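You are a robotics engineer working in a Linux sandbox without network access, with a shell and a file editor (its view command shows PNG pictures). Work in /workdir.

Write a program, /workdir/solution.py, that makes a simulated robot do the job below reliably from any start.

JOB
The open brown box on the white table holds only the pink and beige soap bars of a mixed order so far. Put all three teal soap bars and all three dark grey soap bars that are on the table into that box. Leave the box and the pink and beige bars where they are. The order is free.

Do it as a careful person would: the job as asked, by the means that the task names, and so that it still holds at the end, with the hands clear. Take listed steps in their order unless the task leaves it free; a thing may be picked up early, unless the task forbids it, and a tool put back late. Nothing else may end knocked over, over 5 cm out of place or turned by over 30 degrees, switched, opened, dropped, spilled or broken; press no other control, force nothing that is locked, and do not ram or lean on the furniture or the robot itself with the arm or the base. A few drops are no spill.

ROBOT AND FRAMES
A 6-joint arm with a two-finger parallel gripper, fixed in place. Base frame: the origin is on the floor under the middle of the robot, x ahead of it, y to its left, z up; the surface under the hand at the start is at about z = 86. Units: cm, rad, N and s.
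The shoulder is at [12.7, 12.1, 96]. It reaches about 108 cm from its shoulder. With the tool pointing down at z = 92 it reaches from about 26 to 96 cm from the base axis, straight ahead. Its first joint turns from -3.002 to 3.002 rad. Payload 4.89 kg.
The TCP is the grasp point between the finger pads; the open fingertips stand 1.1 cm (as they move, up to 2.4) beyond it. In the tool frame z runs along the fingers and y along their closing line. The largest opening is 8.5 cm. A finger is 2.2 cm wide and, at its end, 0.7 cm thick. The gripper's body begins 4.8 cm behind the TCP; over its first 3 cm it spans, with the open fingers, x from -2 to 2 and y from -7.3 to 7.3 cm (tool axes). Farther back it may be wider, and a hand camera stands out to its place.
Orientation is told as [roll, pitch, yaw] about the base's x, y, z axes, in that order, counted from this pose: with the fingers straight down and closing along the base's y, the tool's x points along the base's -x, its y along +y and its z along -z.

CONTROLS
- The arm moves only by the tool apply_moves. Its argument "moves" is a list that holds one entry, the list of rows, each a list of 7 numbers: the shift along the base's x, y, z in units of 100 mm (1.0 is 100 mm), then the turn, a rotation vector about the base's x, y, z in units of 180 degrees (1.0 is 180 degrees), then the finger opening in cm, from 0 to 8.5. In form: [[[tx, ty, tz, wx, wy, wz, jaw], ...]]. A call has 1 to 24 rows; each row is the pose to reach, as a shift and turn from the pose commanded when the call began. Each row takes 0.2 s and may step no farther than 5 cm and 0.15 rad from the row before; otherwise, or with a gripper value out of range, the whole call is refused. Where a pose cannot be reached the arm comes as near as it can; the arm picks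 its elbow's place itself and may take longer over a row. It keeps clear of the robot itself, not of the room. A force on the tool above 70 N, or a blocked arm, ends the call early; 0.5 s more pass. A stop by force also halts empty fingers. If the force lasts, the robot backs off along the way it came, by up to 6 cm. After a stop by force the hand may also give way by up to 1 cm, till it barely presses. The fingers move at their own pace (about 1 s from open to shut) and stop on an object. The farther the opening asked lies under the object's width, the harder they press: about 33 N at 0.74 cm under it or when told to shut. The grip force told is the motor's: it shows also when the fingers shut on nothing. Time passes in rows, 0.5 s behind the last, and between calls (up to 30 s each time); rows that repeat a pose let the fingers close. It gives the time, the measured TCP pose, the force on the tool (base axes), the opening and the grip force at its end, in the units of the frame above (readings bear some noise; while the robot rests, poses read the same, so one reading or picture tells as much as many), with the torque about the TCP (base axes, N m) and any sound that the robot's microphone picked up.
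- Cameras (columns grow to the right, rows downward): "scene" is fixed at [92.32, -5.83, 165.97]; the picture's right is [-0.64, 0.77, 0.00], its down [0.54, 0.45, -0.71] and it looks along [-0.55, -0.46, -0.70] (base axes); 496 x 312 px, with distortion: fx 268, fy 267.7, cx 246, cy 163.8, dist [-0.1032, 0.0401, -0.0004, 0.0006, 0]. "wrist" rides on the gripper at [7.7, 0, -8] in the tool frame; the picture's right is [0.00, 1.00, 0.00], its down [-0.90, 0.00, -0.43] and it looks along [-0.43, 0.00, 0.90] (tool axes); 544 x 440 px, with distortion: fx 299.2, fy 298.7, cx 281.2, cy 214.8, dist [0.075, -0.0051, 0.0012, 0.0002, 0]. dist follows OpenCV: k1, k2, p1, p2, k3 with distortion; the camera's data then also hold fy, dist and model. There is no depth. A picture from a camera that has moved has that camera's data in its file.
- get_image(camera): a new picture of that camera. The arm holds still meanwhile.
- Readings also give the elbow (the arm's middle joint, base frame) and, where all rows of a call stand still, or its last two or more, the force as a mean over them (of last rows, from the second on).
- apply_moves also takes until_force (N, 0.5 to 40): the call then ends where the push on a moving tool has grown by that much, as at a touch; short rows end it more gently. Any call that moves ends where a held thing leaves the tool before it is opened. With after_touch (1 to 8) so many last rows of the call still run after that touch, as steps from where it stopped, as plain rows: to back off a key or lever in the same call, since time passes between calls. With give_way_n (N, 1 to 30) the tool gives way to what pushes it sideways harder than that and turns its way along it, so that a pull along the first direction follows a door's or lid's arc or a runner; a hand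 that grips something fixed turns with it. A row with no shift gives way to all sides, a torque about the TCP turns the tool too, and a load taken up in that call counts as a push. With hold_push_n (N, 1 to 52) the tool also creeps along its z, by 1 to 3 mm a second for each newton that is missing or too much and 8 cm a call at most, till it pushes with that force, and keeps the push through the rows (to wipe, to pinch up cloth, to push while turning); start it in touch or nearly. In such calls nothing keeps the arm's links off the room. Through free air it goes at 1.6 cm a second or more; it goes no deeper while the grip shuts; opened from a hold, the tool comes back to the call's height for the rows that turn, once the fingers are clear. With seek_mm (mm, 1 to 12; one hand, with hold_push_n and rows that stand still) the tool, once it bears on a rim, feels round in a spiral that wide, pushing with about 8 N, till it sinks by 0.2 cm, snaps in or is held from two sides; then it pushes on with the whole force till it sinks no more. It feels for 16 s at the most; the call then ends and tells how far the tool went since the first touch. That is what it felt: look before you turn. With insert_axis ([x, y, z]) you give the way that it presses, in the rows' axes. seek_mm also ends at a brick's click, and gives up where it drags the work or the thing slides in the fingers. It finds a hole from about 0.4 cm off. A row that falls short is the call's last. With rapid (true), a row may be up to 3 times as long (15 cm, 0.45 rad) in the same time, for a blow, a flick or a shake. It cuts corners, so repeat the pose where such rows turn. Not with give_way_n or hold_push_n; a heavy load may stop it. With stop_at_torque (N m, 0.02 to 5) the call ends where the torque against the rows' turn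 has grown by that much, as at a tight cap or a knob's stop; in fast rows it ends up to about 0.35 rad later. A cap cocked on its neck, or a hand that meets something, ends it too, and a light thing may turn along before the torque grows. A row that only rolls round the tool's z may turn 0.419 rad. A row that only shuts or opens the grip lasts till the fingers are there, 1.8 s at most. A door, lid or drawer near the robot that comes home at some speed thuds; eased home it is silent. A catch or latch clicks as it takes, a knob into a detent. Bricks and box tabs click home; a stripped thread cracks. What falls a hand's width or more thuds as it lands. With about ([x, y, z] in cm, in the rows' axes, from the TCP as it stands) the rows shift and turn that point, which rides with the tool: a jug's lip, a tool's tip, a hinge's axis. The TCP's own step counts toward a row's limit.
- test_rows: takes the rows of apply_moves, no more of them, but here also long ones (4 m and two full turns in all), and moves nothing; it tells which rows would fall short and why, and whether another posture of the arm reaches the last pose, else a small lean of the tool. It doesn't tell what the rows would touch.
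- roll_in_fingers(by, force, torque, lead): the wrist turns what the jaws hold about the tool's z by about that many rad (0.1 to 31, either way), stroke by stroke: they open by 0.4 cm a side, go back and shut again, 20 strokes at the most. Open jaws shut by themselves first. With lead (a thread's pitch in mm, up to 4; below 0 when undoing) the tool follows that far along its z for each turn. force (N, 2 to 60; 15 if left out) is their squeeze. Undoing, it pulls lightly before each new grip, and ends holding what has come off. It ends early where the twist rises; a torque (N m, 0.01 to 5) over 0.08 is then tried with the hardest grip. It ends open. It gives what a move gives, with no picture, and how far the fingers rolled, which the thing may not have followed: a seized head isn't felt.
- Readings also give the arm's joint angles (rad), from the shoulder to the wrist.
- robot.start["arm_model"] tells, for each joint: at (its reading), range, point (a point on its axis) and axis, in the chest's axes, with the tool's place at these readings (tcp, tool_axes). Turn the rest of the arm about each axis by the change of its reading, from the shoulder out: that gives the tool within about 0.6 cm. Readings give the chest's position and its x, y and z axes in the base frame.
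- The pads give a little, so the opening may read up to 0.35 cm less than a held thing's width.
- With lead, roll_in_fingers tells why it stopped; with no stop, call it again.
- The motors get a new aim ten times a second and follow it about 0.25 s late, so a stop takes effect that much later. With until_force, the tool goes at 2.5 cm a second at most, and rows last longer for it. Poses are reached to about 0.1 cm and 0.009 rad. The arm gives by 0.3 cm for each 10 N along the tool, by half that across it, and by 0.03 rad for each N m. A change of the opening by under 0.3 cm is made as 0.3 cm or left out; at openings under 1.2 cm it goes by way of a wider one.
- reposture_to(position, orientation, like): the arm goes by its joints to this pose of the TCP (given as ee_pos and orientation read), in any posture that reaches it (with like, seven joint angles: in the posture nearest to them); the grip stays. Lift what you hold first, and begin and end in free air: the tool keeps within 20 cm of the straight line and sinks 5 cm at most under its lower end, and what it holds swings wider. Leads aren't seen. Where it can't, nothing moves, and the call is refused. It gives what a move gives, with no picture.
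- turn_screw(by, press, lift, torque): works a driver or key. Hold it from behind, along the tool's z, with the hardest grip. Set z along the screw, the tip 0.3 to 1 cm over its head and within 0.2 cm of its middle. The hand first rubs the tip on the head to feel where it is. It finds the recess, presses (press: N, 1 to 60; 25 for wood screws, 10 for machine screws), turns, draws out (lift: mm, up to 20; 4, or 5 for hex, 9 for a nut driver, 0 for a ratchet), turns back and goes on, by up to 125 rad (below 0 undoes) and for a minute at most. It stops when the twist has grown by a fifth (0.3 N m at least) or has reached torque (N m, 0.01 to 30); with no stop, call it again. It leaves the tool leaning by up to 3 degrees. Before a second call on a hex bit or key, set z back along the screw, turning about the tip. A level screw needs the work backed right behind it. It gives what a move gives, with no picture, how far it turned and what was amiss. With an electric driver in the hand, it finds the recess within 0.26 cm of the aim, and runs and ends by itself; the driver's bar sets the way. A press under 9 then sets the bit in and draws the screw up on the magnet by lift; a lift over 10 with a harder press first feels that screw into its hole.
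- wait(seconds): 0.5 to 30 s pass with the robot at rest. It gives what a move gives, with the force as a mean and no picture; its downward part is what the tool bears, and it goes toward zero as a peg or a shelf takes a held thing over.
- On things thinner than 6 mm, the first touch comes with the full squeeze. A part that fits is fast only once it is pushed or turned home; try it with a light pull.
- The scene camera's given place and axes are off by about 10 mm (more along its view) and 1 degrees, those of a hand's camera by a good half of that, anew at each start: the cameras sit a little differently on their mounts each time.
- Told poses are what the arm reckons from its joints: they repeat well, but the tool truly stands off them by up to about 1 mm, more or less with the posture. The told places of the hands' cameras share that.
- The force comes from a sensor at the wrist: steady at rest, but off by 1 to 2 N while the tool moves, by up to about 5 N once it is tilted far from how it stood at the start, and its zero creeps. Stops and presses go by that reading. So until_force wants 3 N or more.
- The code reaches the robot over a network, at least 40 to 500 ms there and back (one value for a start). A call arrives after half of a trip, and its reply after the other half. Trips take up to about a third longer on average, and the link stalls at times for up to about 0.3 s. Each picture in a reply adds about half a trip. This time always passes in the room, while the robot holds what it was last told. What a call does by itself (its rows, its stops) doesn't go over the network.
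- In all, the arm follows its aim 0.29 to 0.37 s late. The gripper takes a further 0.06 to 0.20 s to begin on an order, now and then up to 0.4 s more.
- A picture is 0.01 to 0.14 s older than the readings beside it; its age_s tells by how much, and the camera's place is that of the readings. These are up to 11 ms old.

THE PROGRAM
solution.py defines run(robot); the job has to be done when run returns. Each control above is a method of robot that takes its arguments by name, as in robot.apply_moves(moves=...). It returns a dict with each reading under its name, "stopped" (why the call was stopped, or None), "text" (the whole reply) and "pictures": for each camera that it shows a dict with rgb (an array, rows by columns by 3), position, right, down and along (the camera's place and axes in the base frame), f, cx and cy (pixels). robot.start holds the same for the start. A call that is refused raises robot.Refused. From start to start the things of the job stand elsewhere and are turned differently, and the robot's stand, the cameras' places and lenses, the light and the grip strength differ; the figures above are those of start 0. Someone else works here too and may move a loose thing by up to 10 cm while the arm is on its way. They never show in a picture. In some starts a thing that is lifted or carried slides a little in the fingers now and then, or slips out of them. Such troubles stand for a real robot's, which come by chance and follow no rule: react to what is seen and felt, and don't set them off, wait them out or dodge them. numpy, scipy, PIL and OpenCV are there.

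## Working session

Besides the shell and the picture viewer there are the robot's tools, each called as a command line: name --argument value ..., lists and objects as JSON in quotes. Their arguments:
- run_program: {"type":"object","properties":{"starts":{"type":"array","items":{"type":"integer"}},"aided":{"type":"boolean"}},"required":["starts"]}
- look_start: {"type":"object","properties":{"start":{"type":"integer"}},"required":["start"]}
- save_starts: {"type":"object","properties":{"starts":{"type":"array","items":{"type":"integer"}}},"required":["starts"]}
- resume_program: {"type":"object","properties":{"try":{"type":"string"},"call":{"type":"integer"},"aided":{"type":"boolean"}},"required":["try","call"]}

Start 0 reads:
time_s: 0.0
ee_pos: [54.77, -11.86, 121.57]
orientation: [0.0, -0.002, 0.0]
force: [0.0, 0.0, 0.0]
ft_torque: [0.0, 0.0, 0.0]
width: 8.51
gripper_force: 0.2
joint angles: [-0.51, -0.005, 0.0, 1.389, 1.386, 1.571, -0.51]
elbow: [6.21, 0.7, 138.48]
chest position: [0.01, -0.0, 95.98]
chest axes: [[1.0, 0.0002, 0.0], [-0.0002, 1.0, 0.0], [0.0, 0.0, 1.0]]
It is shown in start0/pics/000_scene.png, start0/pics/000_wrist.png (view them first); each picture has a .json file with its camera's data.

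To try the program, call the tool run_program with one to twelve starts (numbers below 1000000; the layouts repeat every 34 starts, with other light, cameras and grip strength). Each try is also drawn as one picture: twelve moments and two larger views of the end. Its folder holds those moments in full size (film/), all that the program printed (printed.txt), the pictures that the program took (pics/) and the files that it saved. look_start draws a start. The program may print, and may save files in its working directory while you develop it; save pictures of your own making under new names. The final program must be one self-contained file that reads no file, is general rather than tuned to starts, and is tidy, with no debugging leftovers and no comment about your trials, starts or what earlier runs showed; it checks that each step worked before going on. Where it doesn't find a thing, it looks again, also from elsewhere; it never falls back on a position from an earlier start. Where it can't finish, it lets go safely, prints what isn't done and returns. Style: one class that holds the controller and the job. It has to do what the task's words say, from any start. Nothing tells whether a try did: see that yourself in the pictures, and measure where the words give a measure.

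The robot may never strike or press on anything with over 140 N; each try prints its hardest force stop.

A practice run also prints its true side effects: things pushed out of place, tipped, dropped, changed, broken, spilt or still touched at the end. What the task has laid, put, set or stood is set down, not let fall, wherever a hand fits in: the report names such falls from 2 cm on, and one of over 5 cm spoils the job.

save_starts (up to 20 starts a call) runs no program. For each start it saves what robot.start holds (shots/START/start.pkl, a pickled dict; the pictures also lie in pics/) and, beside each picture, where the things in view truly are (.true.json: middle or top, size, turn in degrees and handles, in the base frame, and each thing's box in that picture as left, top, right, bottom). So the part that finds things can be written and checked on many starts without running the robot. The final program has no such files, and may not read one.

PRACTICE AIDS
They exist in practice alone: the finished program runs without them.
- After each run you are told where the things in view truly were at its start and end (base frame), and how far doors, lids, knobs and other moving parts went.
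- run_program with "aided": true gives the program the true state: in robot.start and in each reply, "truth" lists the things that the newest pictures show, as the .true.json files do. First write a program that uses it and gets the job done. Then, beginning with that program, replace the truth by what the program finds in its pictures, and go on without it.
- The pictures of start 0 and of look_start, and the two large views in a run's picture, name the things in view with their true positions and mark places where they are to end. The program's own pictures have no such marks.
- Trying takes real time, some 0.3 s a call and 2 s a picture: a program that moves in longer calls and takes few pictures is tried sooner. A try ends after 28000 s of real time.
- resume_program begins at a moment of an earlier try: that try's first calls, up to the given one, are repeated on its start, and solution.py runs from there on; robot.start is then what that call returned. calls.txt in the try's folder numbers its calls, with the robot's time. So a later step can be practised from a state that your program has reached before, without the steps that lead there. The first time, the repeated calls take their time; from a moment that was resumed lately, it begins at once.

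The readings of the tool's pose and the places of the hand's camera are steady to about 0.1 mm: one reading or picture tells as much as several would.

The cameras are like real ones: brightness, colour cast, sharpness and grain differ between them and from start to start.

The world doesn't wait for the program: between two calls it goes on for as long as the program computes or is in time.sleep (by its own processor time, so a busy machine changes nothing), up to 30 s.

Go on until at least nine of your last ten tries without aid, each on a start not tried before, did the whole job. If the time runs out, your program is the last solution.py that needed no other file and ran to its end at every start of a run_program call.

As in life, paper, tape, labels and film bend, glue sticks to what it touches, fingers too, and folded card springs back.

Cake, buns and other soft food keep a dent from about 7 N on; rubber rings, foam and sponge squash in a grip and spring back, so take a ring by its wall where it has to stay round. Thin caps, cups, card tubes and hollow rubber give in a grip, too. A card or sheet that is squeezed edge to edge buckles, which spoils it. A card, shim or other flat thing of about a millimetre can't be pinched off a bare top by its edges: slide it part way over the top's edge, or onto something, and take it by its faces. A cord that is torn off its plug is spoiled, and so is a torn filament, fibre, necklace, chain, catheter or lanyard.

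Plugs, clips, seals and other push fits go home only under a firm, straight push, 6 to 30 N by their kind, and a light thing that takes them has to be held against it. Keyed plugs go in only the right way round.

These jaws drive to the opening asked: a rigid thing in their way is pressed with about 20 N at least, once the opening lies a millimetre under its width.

```bash
cd /workdir; ls -laR . | head -50; cat start0/pics/*.json; nproc; python3 -c "import cv2, scipy, numpy; print(cv2.__version__, scipy.__version__, numpy.__version__)"
```

```text
.:
total 16
drwxr-xr-x  4 agent agent 4096 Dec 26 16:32 .
drwxr-xr-x 22 root  root  4096 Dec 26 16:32 ..
drwxr-xr-x  2 agent agent 4096 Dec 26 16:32 pics
drwxr-xr-x  3 agent agent 4096 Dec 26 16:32 start0

./pics:
total 8
drwxr-xr-x 2 agent agent 4096 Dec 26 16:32 .
drwxr-xr-x 4 agent agent 4096 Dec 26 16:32 ..

./start0:
total 12
drwxr-xr-x 3 agent agent 4096 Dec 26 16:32 .
drwxr-xr-x 4 agent agent 4096 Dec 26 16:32 ..
drwxr-xr-x 2 agent agent 4096 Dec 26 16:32 pics

./start0/pics:
total 580
drwxr-xr-x 2 agent agent   4096 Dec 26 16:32 .
drwxr-xr-x 3 agent agent   4096 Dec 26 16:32 ..
-rw-r--r-- 1 agent agent    275 Jan  1  1970 000_scene.json
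-rw-r--r-- 1 agent agent 199663 Jan  1  1970 000_scene.png
-rw-r--r-- 1 agent agent    271 Jan  1  1970 000_wrist.json
-rw-r--r-- 1 agent agent 376360 Jan  1  1970 000_wrist.png
{"position": [92.32, -5.83, 165.97], "right": [-0.6406, 0.7678, 0.0], "down": [0.5383, 0.4491, -0.7131], "along": [-0.5475, -0.4568, -0.7011], "f": 268.0, "cx": 246.0, "cy": 163.8, "fy": 267.7, "dist": [-0.1032, 0.0401, -0.0004, 0.0006, 0], "model": "radial", "age_s": 0.028}{"position": [47.11, -11.7, 129.6], "right": [0.0014, 1.0, -0.0002], "down": [0.9021, -0.0012, 0.4317], "along": [0.4317, -0.0007, -0.9021], "f": 299.2, "cx": 281.2, "cy": 214.8, "fy": 298.7, "dist": [0.075, -0.0051, 0.0012, 0.0002, 0], "model": "radial", "age_s": 0.024}2
4.12.0 1.16.1 2.3.5
```

View /workdir/start0/pics/000_scene.png

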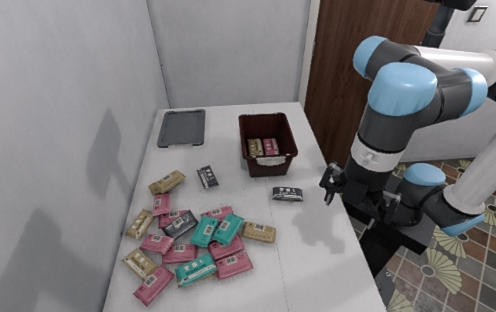

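View /workdir/start0/pics/000_wrist.png

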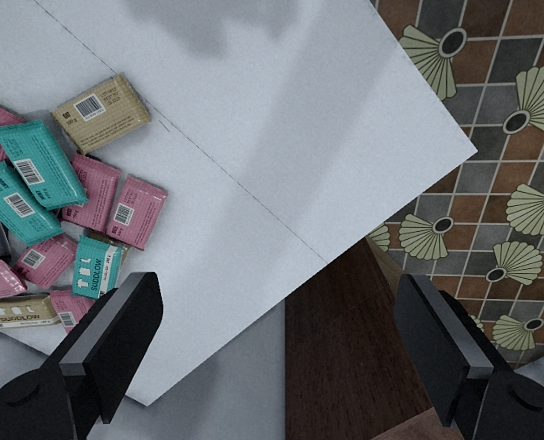

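save_starts --starts '[0,1,2,3,4,5,6,7,8,9,10,11,12,13,14,15,16,17,18,19]'

```text
shots/0: start.pkl, 
shots/1: start.pkl, pics/000_scene.true.json, pics/000_wrist.true.json
shots/2: start.pkl, pics/000_scene.true.json, pics/000_wrist.true.json
shots/3: start.pkl, pics/000_scene.true.json, pics/000_wrist.true.json
shots/4: start.pkl, pics/000_scene.true.json, pics/000_wrist.true.json
shots/5: start.pkl, 
shots/6: start.pkl, pics/000_scene.true.json, pics/000_wrist.true.json
shots/7: start.pkl, pics/000_scene.true.json, pics/000_wrist.true.json
shots/8: start.pkl, pics/000_scene.true.json, pics/000_wrist.true.json
shots/9: start.pkl, pics/000_scene.true.json, pics/000_wrist.true.json
shots/10: start.pkl, pics/000_scene.true.json, pics/000_wrist.true.json
shots/11: start.pkl, pics/000_scene.true.json, pics/000_wrist.true.json
shots/12: start.pkl, pics/000_scene.true.json, pics/000_wrist.true.json
shots/13: start.pkl, pics/000_scene.true.json, pics/000_wrist.true.json
shots/14: start.pkl, 
shots/15: start.pkl, pics/000_scene.true.json, pics/000_wrist.true.json
shots/16: start.pkl, pics/000_scene.true.json, pics/000_wrist.true.json
shots/17: start.pkl, pics/000_scene.true.json, pics/000_wrist.true.json
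shots/18: start.pkl, 
shots/19: start.pkl, pics/000_scene.true.json, pics/000_wrist.true.json
```

look_start --start 0

```text
time_s: 0.0
ee_pos: [54.77, -11.86, 121.57]
orientation: [0.0, -0.002, 0.0]
force: [0.0, 0.0, 0.0]
ft_torque: [0.0, 0.0, 0.0]
width: 8.51
gripper_force: 0.2
joint angles: [-0.51, -0.005, 0.0, 1.389, 1.386, 1.571, -0.51]
elbow: [6.21, 0.7, 138.48]
chest position: [0.01, -0.0, 95.98]
chest axes: [[1.0, 0.0002, 0.0], [-0.0002, 1.0, 0.0], [0.0, 0.0, 1.0]]
pictures: runs/002_start0/pics/000_scene.png, runs/002_start0/pics/000_wrist.png
```

```bash
cd /workdir; ls -R shots/0 shots/1 runs; cat shots/1/pics/000_scene.true.json; echo; cat shots/1/pics/000_wrist.true.json; python3 -c "
import pickle
d=pickle.load(open('shots/1/start.pkl','rb'))
for k,v in d.items():
    if k=='pictures':
        for c,p in v.items(): print(c,{a:(b if a!='rgb' else b.shape) for a,b in p.items()})
    else: print(k,v)
"
```

```text
runs:
002_start0

runs/002_start0:
pics

runs/002_start0/pics:
000_scene.json
000_scene.png
000_wrist.json
000_wrist.png

shots/0:
pics
start.pkl

shots/0/pics:
000_scene.json
000_scene.png
000_wrist.json
000_wrist.png

shots/1:
pics
start.pkl

shots/1/pics:
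000_scene.json
000_scene.png
000_scene.true.json
000_wrist.json
000_wrist.png
000_wrist.true.json
{"time_s": 0.0, "things": [{"name": "soap bar", "centre": [35.6, -71.8, 87.0], "size": [11.5, 6.1, 2.1], "yaw": -72.0, "tilt": 0, "foot_top_z": [86.0, 88.1], "box": [162, 165, 194, 180]}, {"name": "storage box", "centre": [14.9, -57.3, 93.0], "size": [28.7, 21.1, 14.0], "yaw": -135.0, "tilt": 0, "foot_top_z": [86.0, 100.0], "box": [207, 114, 270, 178]}, {"name": "soap bar", "centre": [20.6, -30.6, 87.0], "size": [11.5, 6.1, 2.1], "yaw": -66.0, "tilt": 0, "foot_top_z": [86.0, 88.1], "box": [272, 180, 304, 196]}, {"name": "soap bar", "centre": [52.7, -43.4, 89.1], "size": [11.5, 6.1, 2.1], "yaw": -167.0, "tilt": 180, "foot_top_z": [88.1, 90.2], "box": [186, 211, 220, 244]}, {"name": "soap bar", "centre": [58.3, -48.9, 89.1], "size": [11.5, 6.1, 2.1], "yaw": 23.0, "tilt": 180, "foot_top_z": [88.1, 90.2], "box": [160, 216, 194, 247]}, {"name": "soap bar", "centre": [69.5, -41.1, 89.1], "size": [11.5, 6.1, 2.1], "yaw": 160.0, "tilt": 0, "foot_top_z": [88.1, 90.2], "box": [144, 251, 195, 291]}, {"name": "soap bar", "centre": [62.3, -56.8, 88.6], "size": [11.5, 6.1, 2.1], "yaw": 167.0, "tilt": 159, "foot_top_z": [85.7, 91.5], "box": [128, 211, 171, 248]}, {"name": "left box-two latch", "centre": [25.4, -46.8, 98.2], "handles": [[26.4, -45.7, 98.0]], "moves": "turns", "axis": [-0.71, 0.71, 0.0], "pivot": [24.9, -47.2, 99.1], "now": 170.0, "shut_open": [0.0, 170.0], "box": [228, 150, 259, 159]}, {"name": "soap bar", "centre": [16.5, -50.7, 87.3], "size": [11.5, 6.1, 2.1], "yaw": -135.0, "tilt": 0, "foot_top_z": [86.3, 88.4]}, {"name": "right box-two latch", "centre": [4.4, -67.8, 98.2], "handles": [[3.3, -68.8, 98.0]], "moves": "turns", "axis": [0.71, -0.71, 0.0], "pivot": [4.8, -67.4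, 99.1], "now": 170.0, "shut_open": [0.0, 170.0]}, {"name": "soap bar", "centre": [21.5, -55.6, 87.3], "size": [11.5, 6.1, 2.1], "yaw": -135.0, "tilt": 0, "foot_top_z": [86.3, 88.4]}, {"name": "soap bar", "centre": [8.3, -59.0, 87.3], "size": [11.5, 6.1, 2.1], "yaw": -135.0, "tilt": 0, "foot_top_z": [86.3, 88.4], "box": [233, 141, 250, 150]}, {"name": "soap bar", "centre": [13.2, -63.9, 87.3], "size": [11.5, 6.1, 2.1], "yaw": -135.0, "tilt": 0, "foot_top_z": [86.3, 88.4], "box": [218, 143, 233, 152]}]}
{"time_s": 0.0, "things": [{"name": "soap bar", "centre": [35.6, -71.8, 87.0], "size": [11.5, 6.1, 2.1], "yaw": -72.0, "tilt": 0, "foot_top_z": [86.0, 88.1], "box": [63, 258, 143, 301]}, {"name": "storage box", "centre": [14.9, -57.3, 93.0], "size": [28.7, 21.1, 14.0], "yaw": -135.0, "tilt": 0, "foot_top_z": [86.0, 100.0], "box": [-13, -23, 317, 317]}, {"name": "soap bar", "centre": [20.6, -30.6, 87.0], "size": [11.5, 6.1, 2.1], "yaw": -66.0, "tilt": 0, "foot_top_z": [86.0, 88.1], "box": [329, 152, 419, 221]}, {"name": "soap bar", "centre": [52.7, -43.4, 89.1], "size": [11.5, 6.1, 2.1], "yaw": -167.0, "tilt": 180, "foot_top_z": [88.1, 90.2], "box": [259, 334, 307, 384]}, {"name": "soap bar", "centre": [58.3, -48.9, 89.1], "size": [11.5, 6.1, 2.1], "yaw": 23.0, "tilt": 180, "foot_top_z": [88.1, 90.2], "box": [226, 355, 282, 407]}, {"name": "soap bar", "centre": [69.5, -41.1, 89.1], "size": [11.5, 6.1, 2.1], "yaw": 160.0, "tilt": 0, "foot_top_z": [88.1, 90.2], "box": [271, 397, 322, 441]}, {"name": "soap bar", "centre": [62.3, -56.8, 88.6], "size": [11.5, 6.1, 2.1], "yaw": 167.0, "tilt": 159, "foot_top_z": [85.7, 91.5], "box": [197, 374, 234, 414]}, {"name": "left box-two latch", "centre": [25.4, -46.8, 98.2], "handles": [[26.4, -45.7, 98.0]], "moves": "turns", "axis": [-0.71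, 0.71, 0.0], "pivot": [24.9, -47.2, 99.1], "now": 170.0, "shut_open": [0.0, 170.0], "box": [222, 234, 292, 291]}, {"name": "soap bar", "centre": [16.5, -50.7, 87.3], "size": [11.5, 6.1, 2.1], "yaw": -135.0, "tilt": 0, "foot_top_z": [86.3, 88.4], "box": [184, 114, 279, 205]}, {"name": "right box-two latch", "centre": [4.4, -67.8, 98.2], "handles": [[3.3, -68.8, 98.0]], "moves": "turns", "axis": [0.71, -0.71, 0.0], "pivot": [4.8, -67.4, 99.1], "now": 170.0, "shut_open": [0.0, 170.0], "box": [-12, -11, 18, 46]}, {"name": "soap bar", "centre": [21.5, -55.6, 87.3], "size": [11.5, 6.1, 2.1], "yaw": -135.0, "tilt": 0, "foot_top_z": [86.3, 88.4], "box": [153, 151, 245, 233]}, {"name": "soap bar", "centre": [8.3, -59.0, 87.3], "size": [11.5, 6.1, 2.1], "yaw": -135.0, "tilt": 0, "foot_top_z": [86.3, 88.4], "box": [101, 33, 213, 146]}, {"name": "soap bar", "centre": [13.2, -63.9, 87.3], "size": [11.5, 6.1, 2.1], "yaw": -135.0, "tilt": 0, "foot_top_z": [86.3, 88.4], "box": [70, 80, 179, 183]}]}stopped None
text time_s: 0.0
ee_pos: [14.12, -44.12, 119.12]
orientation: [0.0, 0.0, 0.0]
force: [0.0, 0.0, 0.0]
ft_torque: [0.0, 0.0, 0.0]
width: 8.53
gripper_force: 0.0
joint angles: [-1.693, -0.143, 0.0, 1.58, 1.438, 1.571, -1.693]
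elbow: [7.42, 5.91, 138.1]
chest position: [0.0, -0.01, 96.02]
chest axes: [[1.0, 0.0002, 0.0], [-0.0002, 1.0, 0.0], [0.0, 0.0, 1.0]]
time_s 0.0
ee_pos [14.12, -44.12, 119.12]
orientation [0.0, 0.0, 0.0]
force [0.0, 0.0, 0.0]
ft_torque [0.0, 0.0, 0.0]
width 8.53
gripper_force 0.0
joint angles [-1.693, -0.143, 0.0, 1.58, 1.438, 1.571, -1.693]
elbow [7.42, 5.91, 138.1]
chest position [0.0, -0.01, 96.02]
chest axes [[1.0, 0.0002, 0.0], [-0.0002, 1.0, 0.0], [0.0, 0.0, 1.0]]
scene {'position': array([ 94.03,  -0.93, 155.78]), 'right': array([-0.5428,  0.8398,  0.    ]), 'down': array([ 0.497 ,  0.3212, -0.8061]), 'along': array([-0.677 , -0.4376, -0.5917]), 'f': 276.6, 'cx': 246.0, 'cy': 163.8, 'fy': 276.3, 'dist': array([-0.1032,  0.0401, -0.0004,  0.0006,  0.    ]), 'model': 'radial', 'age_s': 0.041, 'rgb': (312, 496, 3)}
wrist {'position': array([  6.29, -44.  , 127.15]), 'right': array([2.e-04, 1.e+00, 1.e-04]), 'down': array([ 9.030e-01, -3.000e-04,  4.296e-01]), 'along': array([ 0.4296, -0.    , -0.903 ]), 'f': 299.2, 'cx': 281.2, 'cy': 214.8, 'fy': 298.7, 'dist': array([ 0.075 , -0.0051,  0.0012,  0.0002,  0.    ]), 'model': 'radial', 'age_s': 0.031, 'rgb': (440, 544, 3)}
arm_model {'at': [-1.69227, -0.14312, 0.0, 1.5797, 1.43745, 1.57097, -1.69227], 'range': [[-2.96706, 2.96706], [-1.65806, 1.95477], [0.0, 0.0], [0.03491, 2.86234], [-1.15192, 4.76475], [-2.96706, 2.96706], [-3.05433, 3.05433]], 'point': [[6.0, 0.0, 0.0], [19.7, -1.67, 0.0], [19.7, -1.67, 0.0], [7.43, 5.93, 42.07], [2.72, -32.63, 47.31], [15.33, -34.17, 47.31], [14.12, -44.1, 37.32]], 'axis': [[0.0, 0.0, 1.0], [0.9926, -0.1211, 0.0], [0.0, 0.0, 0.0], [0.9926, -0.1211, 0.0], [-0.9926, 0.1211, 0.0], [0.1211, 0.9926, -0.0009], [-0.0003, -0.0009, -1.0]], 'slides': [False, False, False, False, False, False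, False], 'tcp': [14.11, -44.11, 23.12], 'tool_axes': [[-1.0, -0.0001, 0.0003], [-0.0001, 1.0, -0.0009], [-0.0003, -0.0009, -1.0]]}
```

save_starts --starts '[20,21,22,23,24,25,26,27,28,29,30,31,32,33]'

```text
shots/20: start.pkl, 
shots/21: start.pkl, pics/000_scene.true.json, pics/000_wrist.true.json
shots/22: start.pkl, pics/000_scene.true.json, pics/000_wrist.true.json
shots/23: start.pkl, pics/000_scene.true.json, pics/000_wrist.true.json
shots/24: start.pkl, pics/000_scene.true.json, pics/000_wrist.true.json
shots/25: start.pkl, pics/000_scene.true.json, pics/000_wrist.true.json
shots/26: start.pkl, 
shots/27: start.pkl, pics/000_scene.true.json, pics/000_wrist.true.json
shots/28: start.pkl, pics/000_scene.true.json, pics/000_wrist.true.json
shots/29: start.pkl, pics/000_scene.true.json, pics/000_wrist.true.json
shots/30: start.pkl, pics/000_scene.true.json, pics/000_wrist.true.json
shots/31: start.pkl, pics/000_scene.true.json, pics/000_wrist.true.json
shots/32: start.pkl, pics/000_scene.true.json, pics/000_wrist.true.json
shots/33: start.pkl, pics/000_scene.true.json, pics/000_wrist.true.json
```

```bash
cd /workdir; mkdir -p tmp; cat > montage.py <<'E'
import cv2, pickle, numpy as np, sys
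def sheet(ids, cam, name, cols=3, s=1.3):
    ims=[]
    for i in ids:
        d=pickle.load(open(f'shots/{i}/start.pkl','rb'))
        im=d['pictures'][cam]['rgb'][...,::-1].copy()
        im=cv2.resize(im,None,fx=s,fy=s,interpolation=cv2.INTER_CUBIC)
        cv2.putText(im,str(i),(5,25),0,0.9,(0,0,255),2)
        ims.append(im)
    while len(ims)%cols: ims.append(ims[0]*0)
    cv2.imwrite(name,np.vstack([np.hstack(ims[k:k+cols]) for k in range(0,len(ims),cols)]))
sheet(range(0,12),'scene','tmp/s0.png')
sheet(range(12,24),'scene','tmp/s1.png')
sheet(range(24,34),'scene','tmp/s2.png')
sheet(range(0,12),'wrist','tmp/w0.png',4,0.9)
E
python3 montage.py; python3 - <<'E'
import pickle,json,os
for i in range(34):
    d=pickle.load(open(f'/workdir/shots/{i}/start.pkl','rb'))
    print(i,d['ee_pos'],d['orientation'],d['joint angles'],d['pictures']['scene']['position'],d['pictures']['scene']['f'],d['pictures']['wrist']['f'],d['pictures']['wrist']['rgb'].shape,d['chest position'])
E
```

```text
0 [54.77, -11.86, 121.57] [0.0, -0.002, 0.0] [-0.51, -0.005, 0.0, 1.389, 1.386, 1.571, -0.51] [ 92.32  -5.83 165.97] 268.0 299.2 (440, 544, 3) [0.01, -0.0, 95.98]
1 [14.12, -44.12, 119.12] [0.0, 0.0, 0.0] [-1.693, -0.143, 0.0, 1.58, 1.438, 1.571, -1.693] [ 94.03  -0.93 155.78] 276.6 299.2 (440, 544, 3) [0.0, -0.01, 96.02]
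2 [47.17, -4.99, 127.76] [0.0, 0.0, 0.0] [-0.45, -0.173, 0.0, 1.377, 1.203, 1.571, -0.45] [-39.72 -47.36 157.24] 391.3 299.2 (440, 544, 3) [-0.01, -0.0, 96.01]
3 [12.72, -45.71, 121.35] [0.0, 0.0, 0.0] [-1.719, -0.101, 0.0, 1.485, 1.384, 1.571, -1.719] [ -5.47 -84.43 178.28] 352.1 299.2 (440, 544, 3) [0.0, 0.0, 95.99]
4 [10.72, -50.35, 121.26] [-0.002, -0.001, 0.0] [-1.747, 0.003, 0.0, 1.389, 1.393, 1.569, -1.747] [ 46.76  27.37 160.21] 355.3 299.2 (440, 544, 3) [0.02, -0.0, 95.99]
5 [43.4, -35.35, 123.75] [0.0, -0.002, 0.0] [-1.021, 0.038, 0.0, 1.288, 1.326, 1.571, -1.021] [ 57.    26.2  168.42] 391.3 299.2 (440, 544, 3) [0.0, 0.01, 95.99]
6 [6.06, -53.38, 119.1] [-0.002, 0.0, -0.002] [-1.824, 0.065, 0.0, 1.381, 1.447, 1.571, -1.822] [ 79.74 -15.63 177.78] 264.3 299.2 (440, 544, 3) [0.01, 0.02, 95.99]
7 [2.29, -47.4, 122.92] [0.0, 0.0, 0.002] [-1.934, -0.061, 0.0, 1.408, 1.347, 1.571, -1.936] [ 99.52  36.57 177.65] 391.3 299.2 (440, 544, 3) [-0.01, 0.0, 95.99]
8 [6.52, -50.47, 121.91] [0.0, 0.0, 0.0] [-1.829, 0.005, 0.0, 1.37, 1.375, 1.571, -1.829] [ 86.    18.59 164.72] 304.8 299.2 (440, 544, 3) [0.0, 0.02, 96.0]
9 [13.13, -45.55, 119.12] [0.0, 0.0, 0.002] [-1.71, -0.113, 0.0, 1.553, 1.442, 1.571, -1.712] [ 92.51 -28.22 172.71] 260.1 299.2 (440, 544, 3) [0.01, 0.0, 96.01]
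10 [26.28, -39.47, 122.37] [0.0, 0.004, 0.0] [-1.401, -0.14, 0.0, 1.492, 1.353, 1.574, -1.4] [ 88.38  12.3  164.89] 287.9 299.2 (440, 544, 3) [0.02, 0.0, 96.02]
11 [27.96, -38.31, 124.74] [0.002, 0.0, 0.0] [-1.36, -0.131, 0.0, 1.422, 1.29, 1.571, -1.358] [ 67.5   13.46 166.56] 310.2 299.2 (440, 544, 3) [0.0, -0.01, 96.0]
12 [29.74, -32.76, 128.7] [0.0, -0.002, 0.0] [-1.283, -0.188, 0.0, 1.363, 1.175, 1.571, -1.283] [-30.43 -65.28 173.93] 391.3 299.2 (440, 544, 3) [-0.01, 0.0, 96.0]
13 [15.52, -42.1, 119.1] [0.0, 0.0, 0.0] [-1.665, -0.183, 0.0, 1.614, 1.429, 1.571, -1.665] [ 87.46  25.36 153.95] 316.5 299.2 (440, 544, 3) [-0.0, 0.01, 96.0]
14 [54.36, -12.31, 121.2] [0.0, 0.0, 0.0] [-0.522, -0.012, 0.0, 1.407, 1.395, 1.571, -0.522] [-24.7  -59.33 168.74] 377.3 299.2 (440, 544, 3) [-0.01, -0.01, 96.01]
15 [4.45, -52.12, 119.13] [-0.002, 0.002, 0.0] [-1.861, 0.033, 0.0, 1.414, 1.449, 1.571, -1.861] [ 55.05  36.99 205.91] 391.3 299.2 (440, 544, 3) [-0.01, -0.02, 95.98]
16 [6.89, -46.7, 119.13] [-0.002, 0.002, 0.002] [-1.841, -0.098, 0.0, 1.541, 1.443, 1.573, -1.843] [ 58.54   3.39 182.63] 322.9 299.2 (440, 544, 3) [-0.01, -0.01, 96.01]
17 [45.56, -10.16, 126.11] [0.0, 0.0, 0.0] [-0.585, -0.201, 0.0, 1.443, 1.243, 1.571, -0.586] [  11.05 -108.4   166.74] 312.1 299.2 (440, 544, 3) [-0.01, 0.01, 95.99]
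18 [31.9, -35.07, 122.08] [0.0, 0.0, 0.0] [-1.246, -0.161, 0.0, 1.517, 1.356, 1.573, -1.246] [-26.71 -51.32 166.77] 386.0 299.2 (440, 544, 3) [0.02, -0.0, 96.01]
19 [42.37, -21.39, 126.58] [-0.002, 0.0, -0.002] [-0.853, -0.168, 0.0, 1.403, 1.237, 1.571, -0.853] [107.32 -33.91 173.37] 258.7 299.2 (440, 544, 3) [0.02, -0.02, 96.0]
20 [50.93, -23.39, 121.36] [0.0, 0.0, 0.0] [-0.749, 0.007, 0.0, 1.382, 1.389, 1.571, -0.749] [  -9.23 -103.06  163.16] 334.3 299.2 (440, 544, 3) [-0.01, 0.0, 95.99]
21 [47.28, -3.75, 125.6] [0.002, 0.0, -0.005] [-0.421, -0.19, 0.0, 1.447, 1.255, 1.569, -0.415] [-26.27 -63.92 171.54] 324.9 299.2 (440, 544, 3) [0.0, -0.0, 96.01]
22 [43.82, -20.35, 128.6] [0.0, 0.002, 0.002] [-0.81, -0.129, 0.0, 1.318, 1.187, 1.573, -0.812] [105.95 -30.96 159.4 ] 267.7 299.2 (440, 544, 3) [0.01, -0.0, 96.01]
23 [34.52, -17.89, 128.86] [-0.002, -0.003, -0.002] [-0.972, -0.349, 0.0, 1.47, 1.124, 1.567, -0.972] [ 99.1  -24.05 174.3 ] 264.9 299.2 (440, 544, 3) [-0.01, 0.0, 95.98]
24 [13.97, -47.33, 121.33] [0.0, 0.0, 0.0] [-1.686, -0.058, 0.0, 1.447, 1.388, 1.571, -1.688] [ 68.85  -0.42 180.72] 305.5 299.2 (440, 544, 3) [-0.0, 0.01, 96.0]
25 [37.12, -11.25, 132.01] [0.0, 0.0, 0.002] [-0.764, -0.323, 0.0, 1.361, 1.037, 1.571, -0.766] [-16.7  -85.92 173.11] 309.4 299.2 (440, 544, 3) [0.01, 0.0, 95.99]
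26 [33.11, -36.23, 128.51] [0.0, 0.0, 0.0] [-1.23, -0.077, 0.0, 1.272, 1.196, 1.571, -1.23] [-27.85 -95.22 156.39] 379.9 299.2 (440, 544, 3) [0.0, 0.0, 96.0]
27 [38.44, -5.48, 131.17] [0.0, 0.0, 0.0] [-0.588, -0.339, 0.0, 1.395, 1.056, 1.571, -0.586] [102.54  -1.68 152.34] 273.5 299.2 (440, 544, 3) [-0.01, 0.0, 96.01]
28 [13.82, -49.49, 122.14] [0.0, 0.0, 0.0] [-1.684, -0.003, 0.0, 1.374, 1.37, 1.571, -1.686] [106.11 -18.59 164.9 ] 260.2 299.2 (440, 544, 3) [0.0, 0.01, 95.98]
29 [14.31, -49.6, 119.09] [0.0, 0.0, 0.0] [-1.674, -0.01, 0.0, 1.459, 1.449, 1.571, -1.676] [ 62.38  16.36 176.76] 330.5 299.2 (440, 544, 3) [-0.01, -0.0, 95.99]
30 [22.04, -41.96, 123.57] [-0.002, 0.0, 0.0] [-1.51, -0.122, 0.0, 1.445, 1.325, 1.571, -1.51] [ 43.41  27.18 159.44] 352.5 299.2 (440, 544, 3) [-0.0, -0.0, 95.99]
31 [17.17, -46.4, 124.38] [0.0, 0.0, 0.0] [-1.618, -0.049, 0.0, 1.358, 1.311, 1.571, -1.618] [ 66.78  29.77 207.87] 391.3 299.2 (440, 544, 3) [0.01, 0.0, 96.0]
32 [3.28, -47.3, 122.72] [0.0, 0.0, 0.0] [-1.915, -0.066, 0.0, 1.417, 1.353, 1.571, -1.916] [ 56.34  16.89 176.15] 358.4 299.2 (440, 544, 3) [-0.0, 0.0, 96.01]
33 [12.74, -50.14, 127.88] [-0.002, 0.0, 0.0] [-1.705, 0.047, 0.0, 1.169, 1.218, 1.571, -1.705] [ 6.7980e+01 -1.7000e-01  1.8048e+02] 297.2 299.2 (440, 544, 3) [0.0, 0.01, 96.0]
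```

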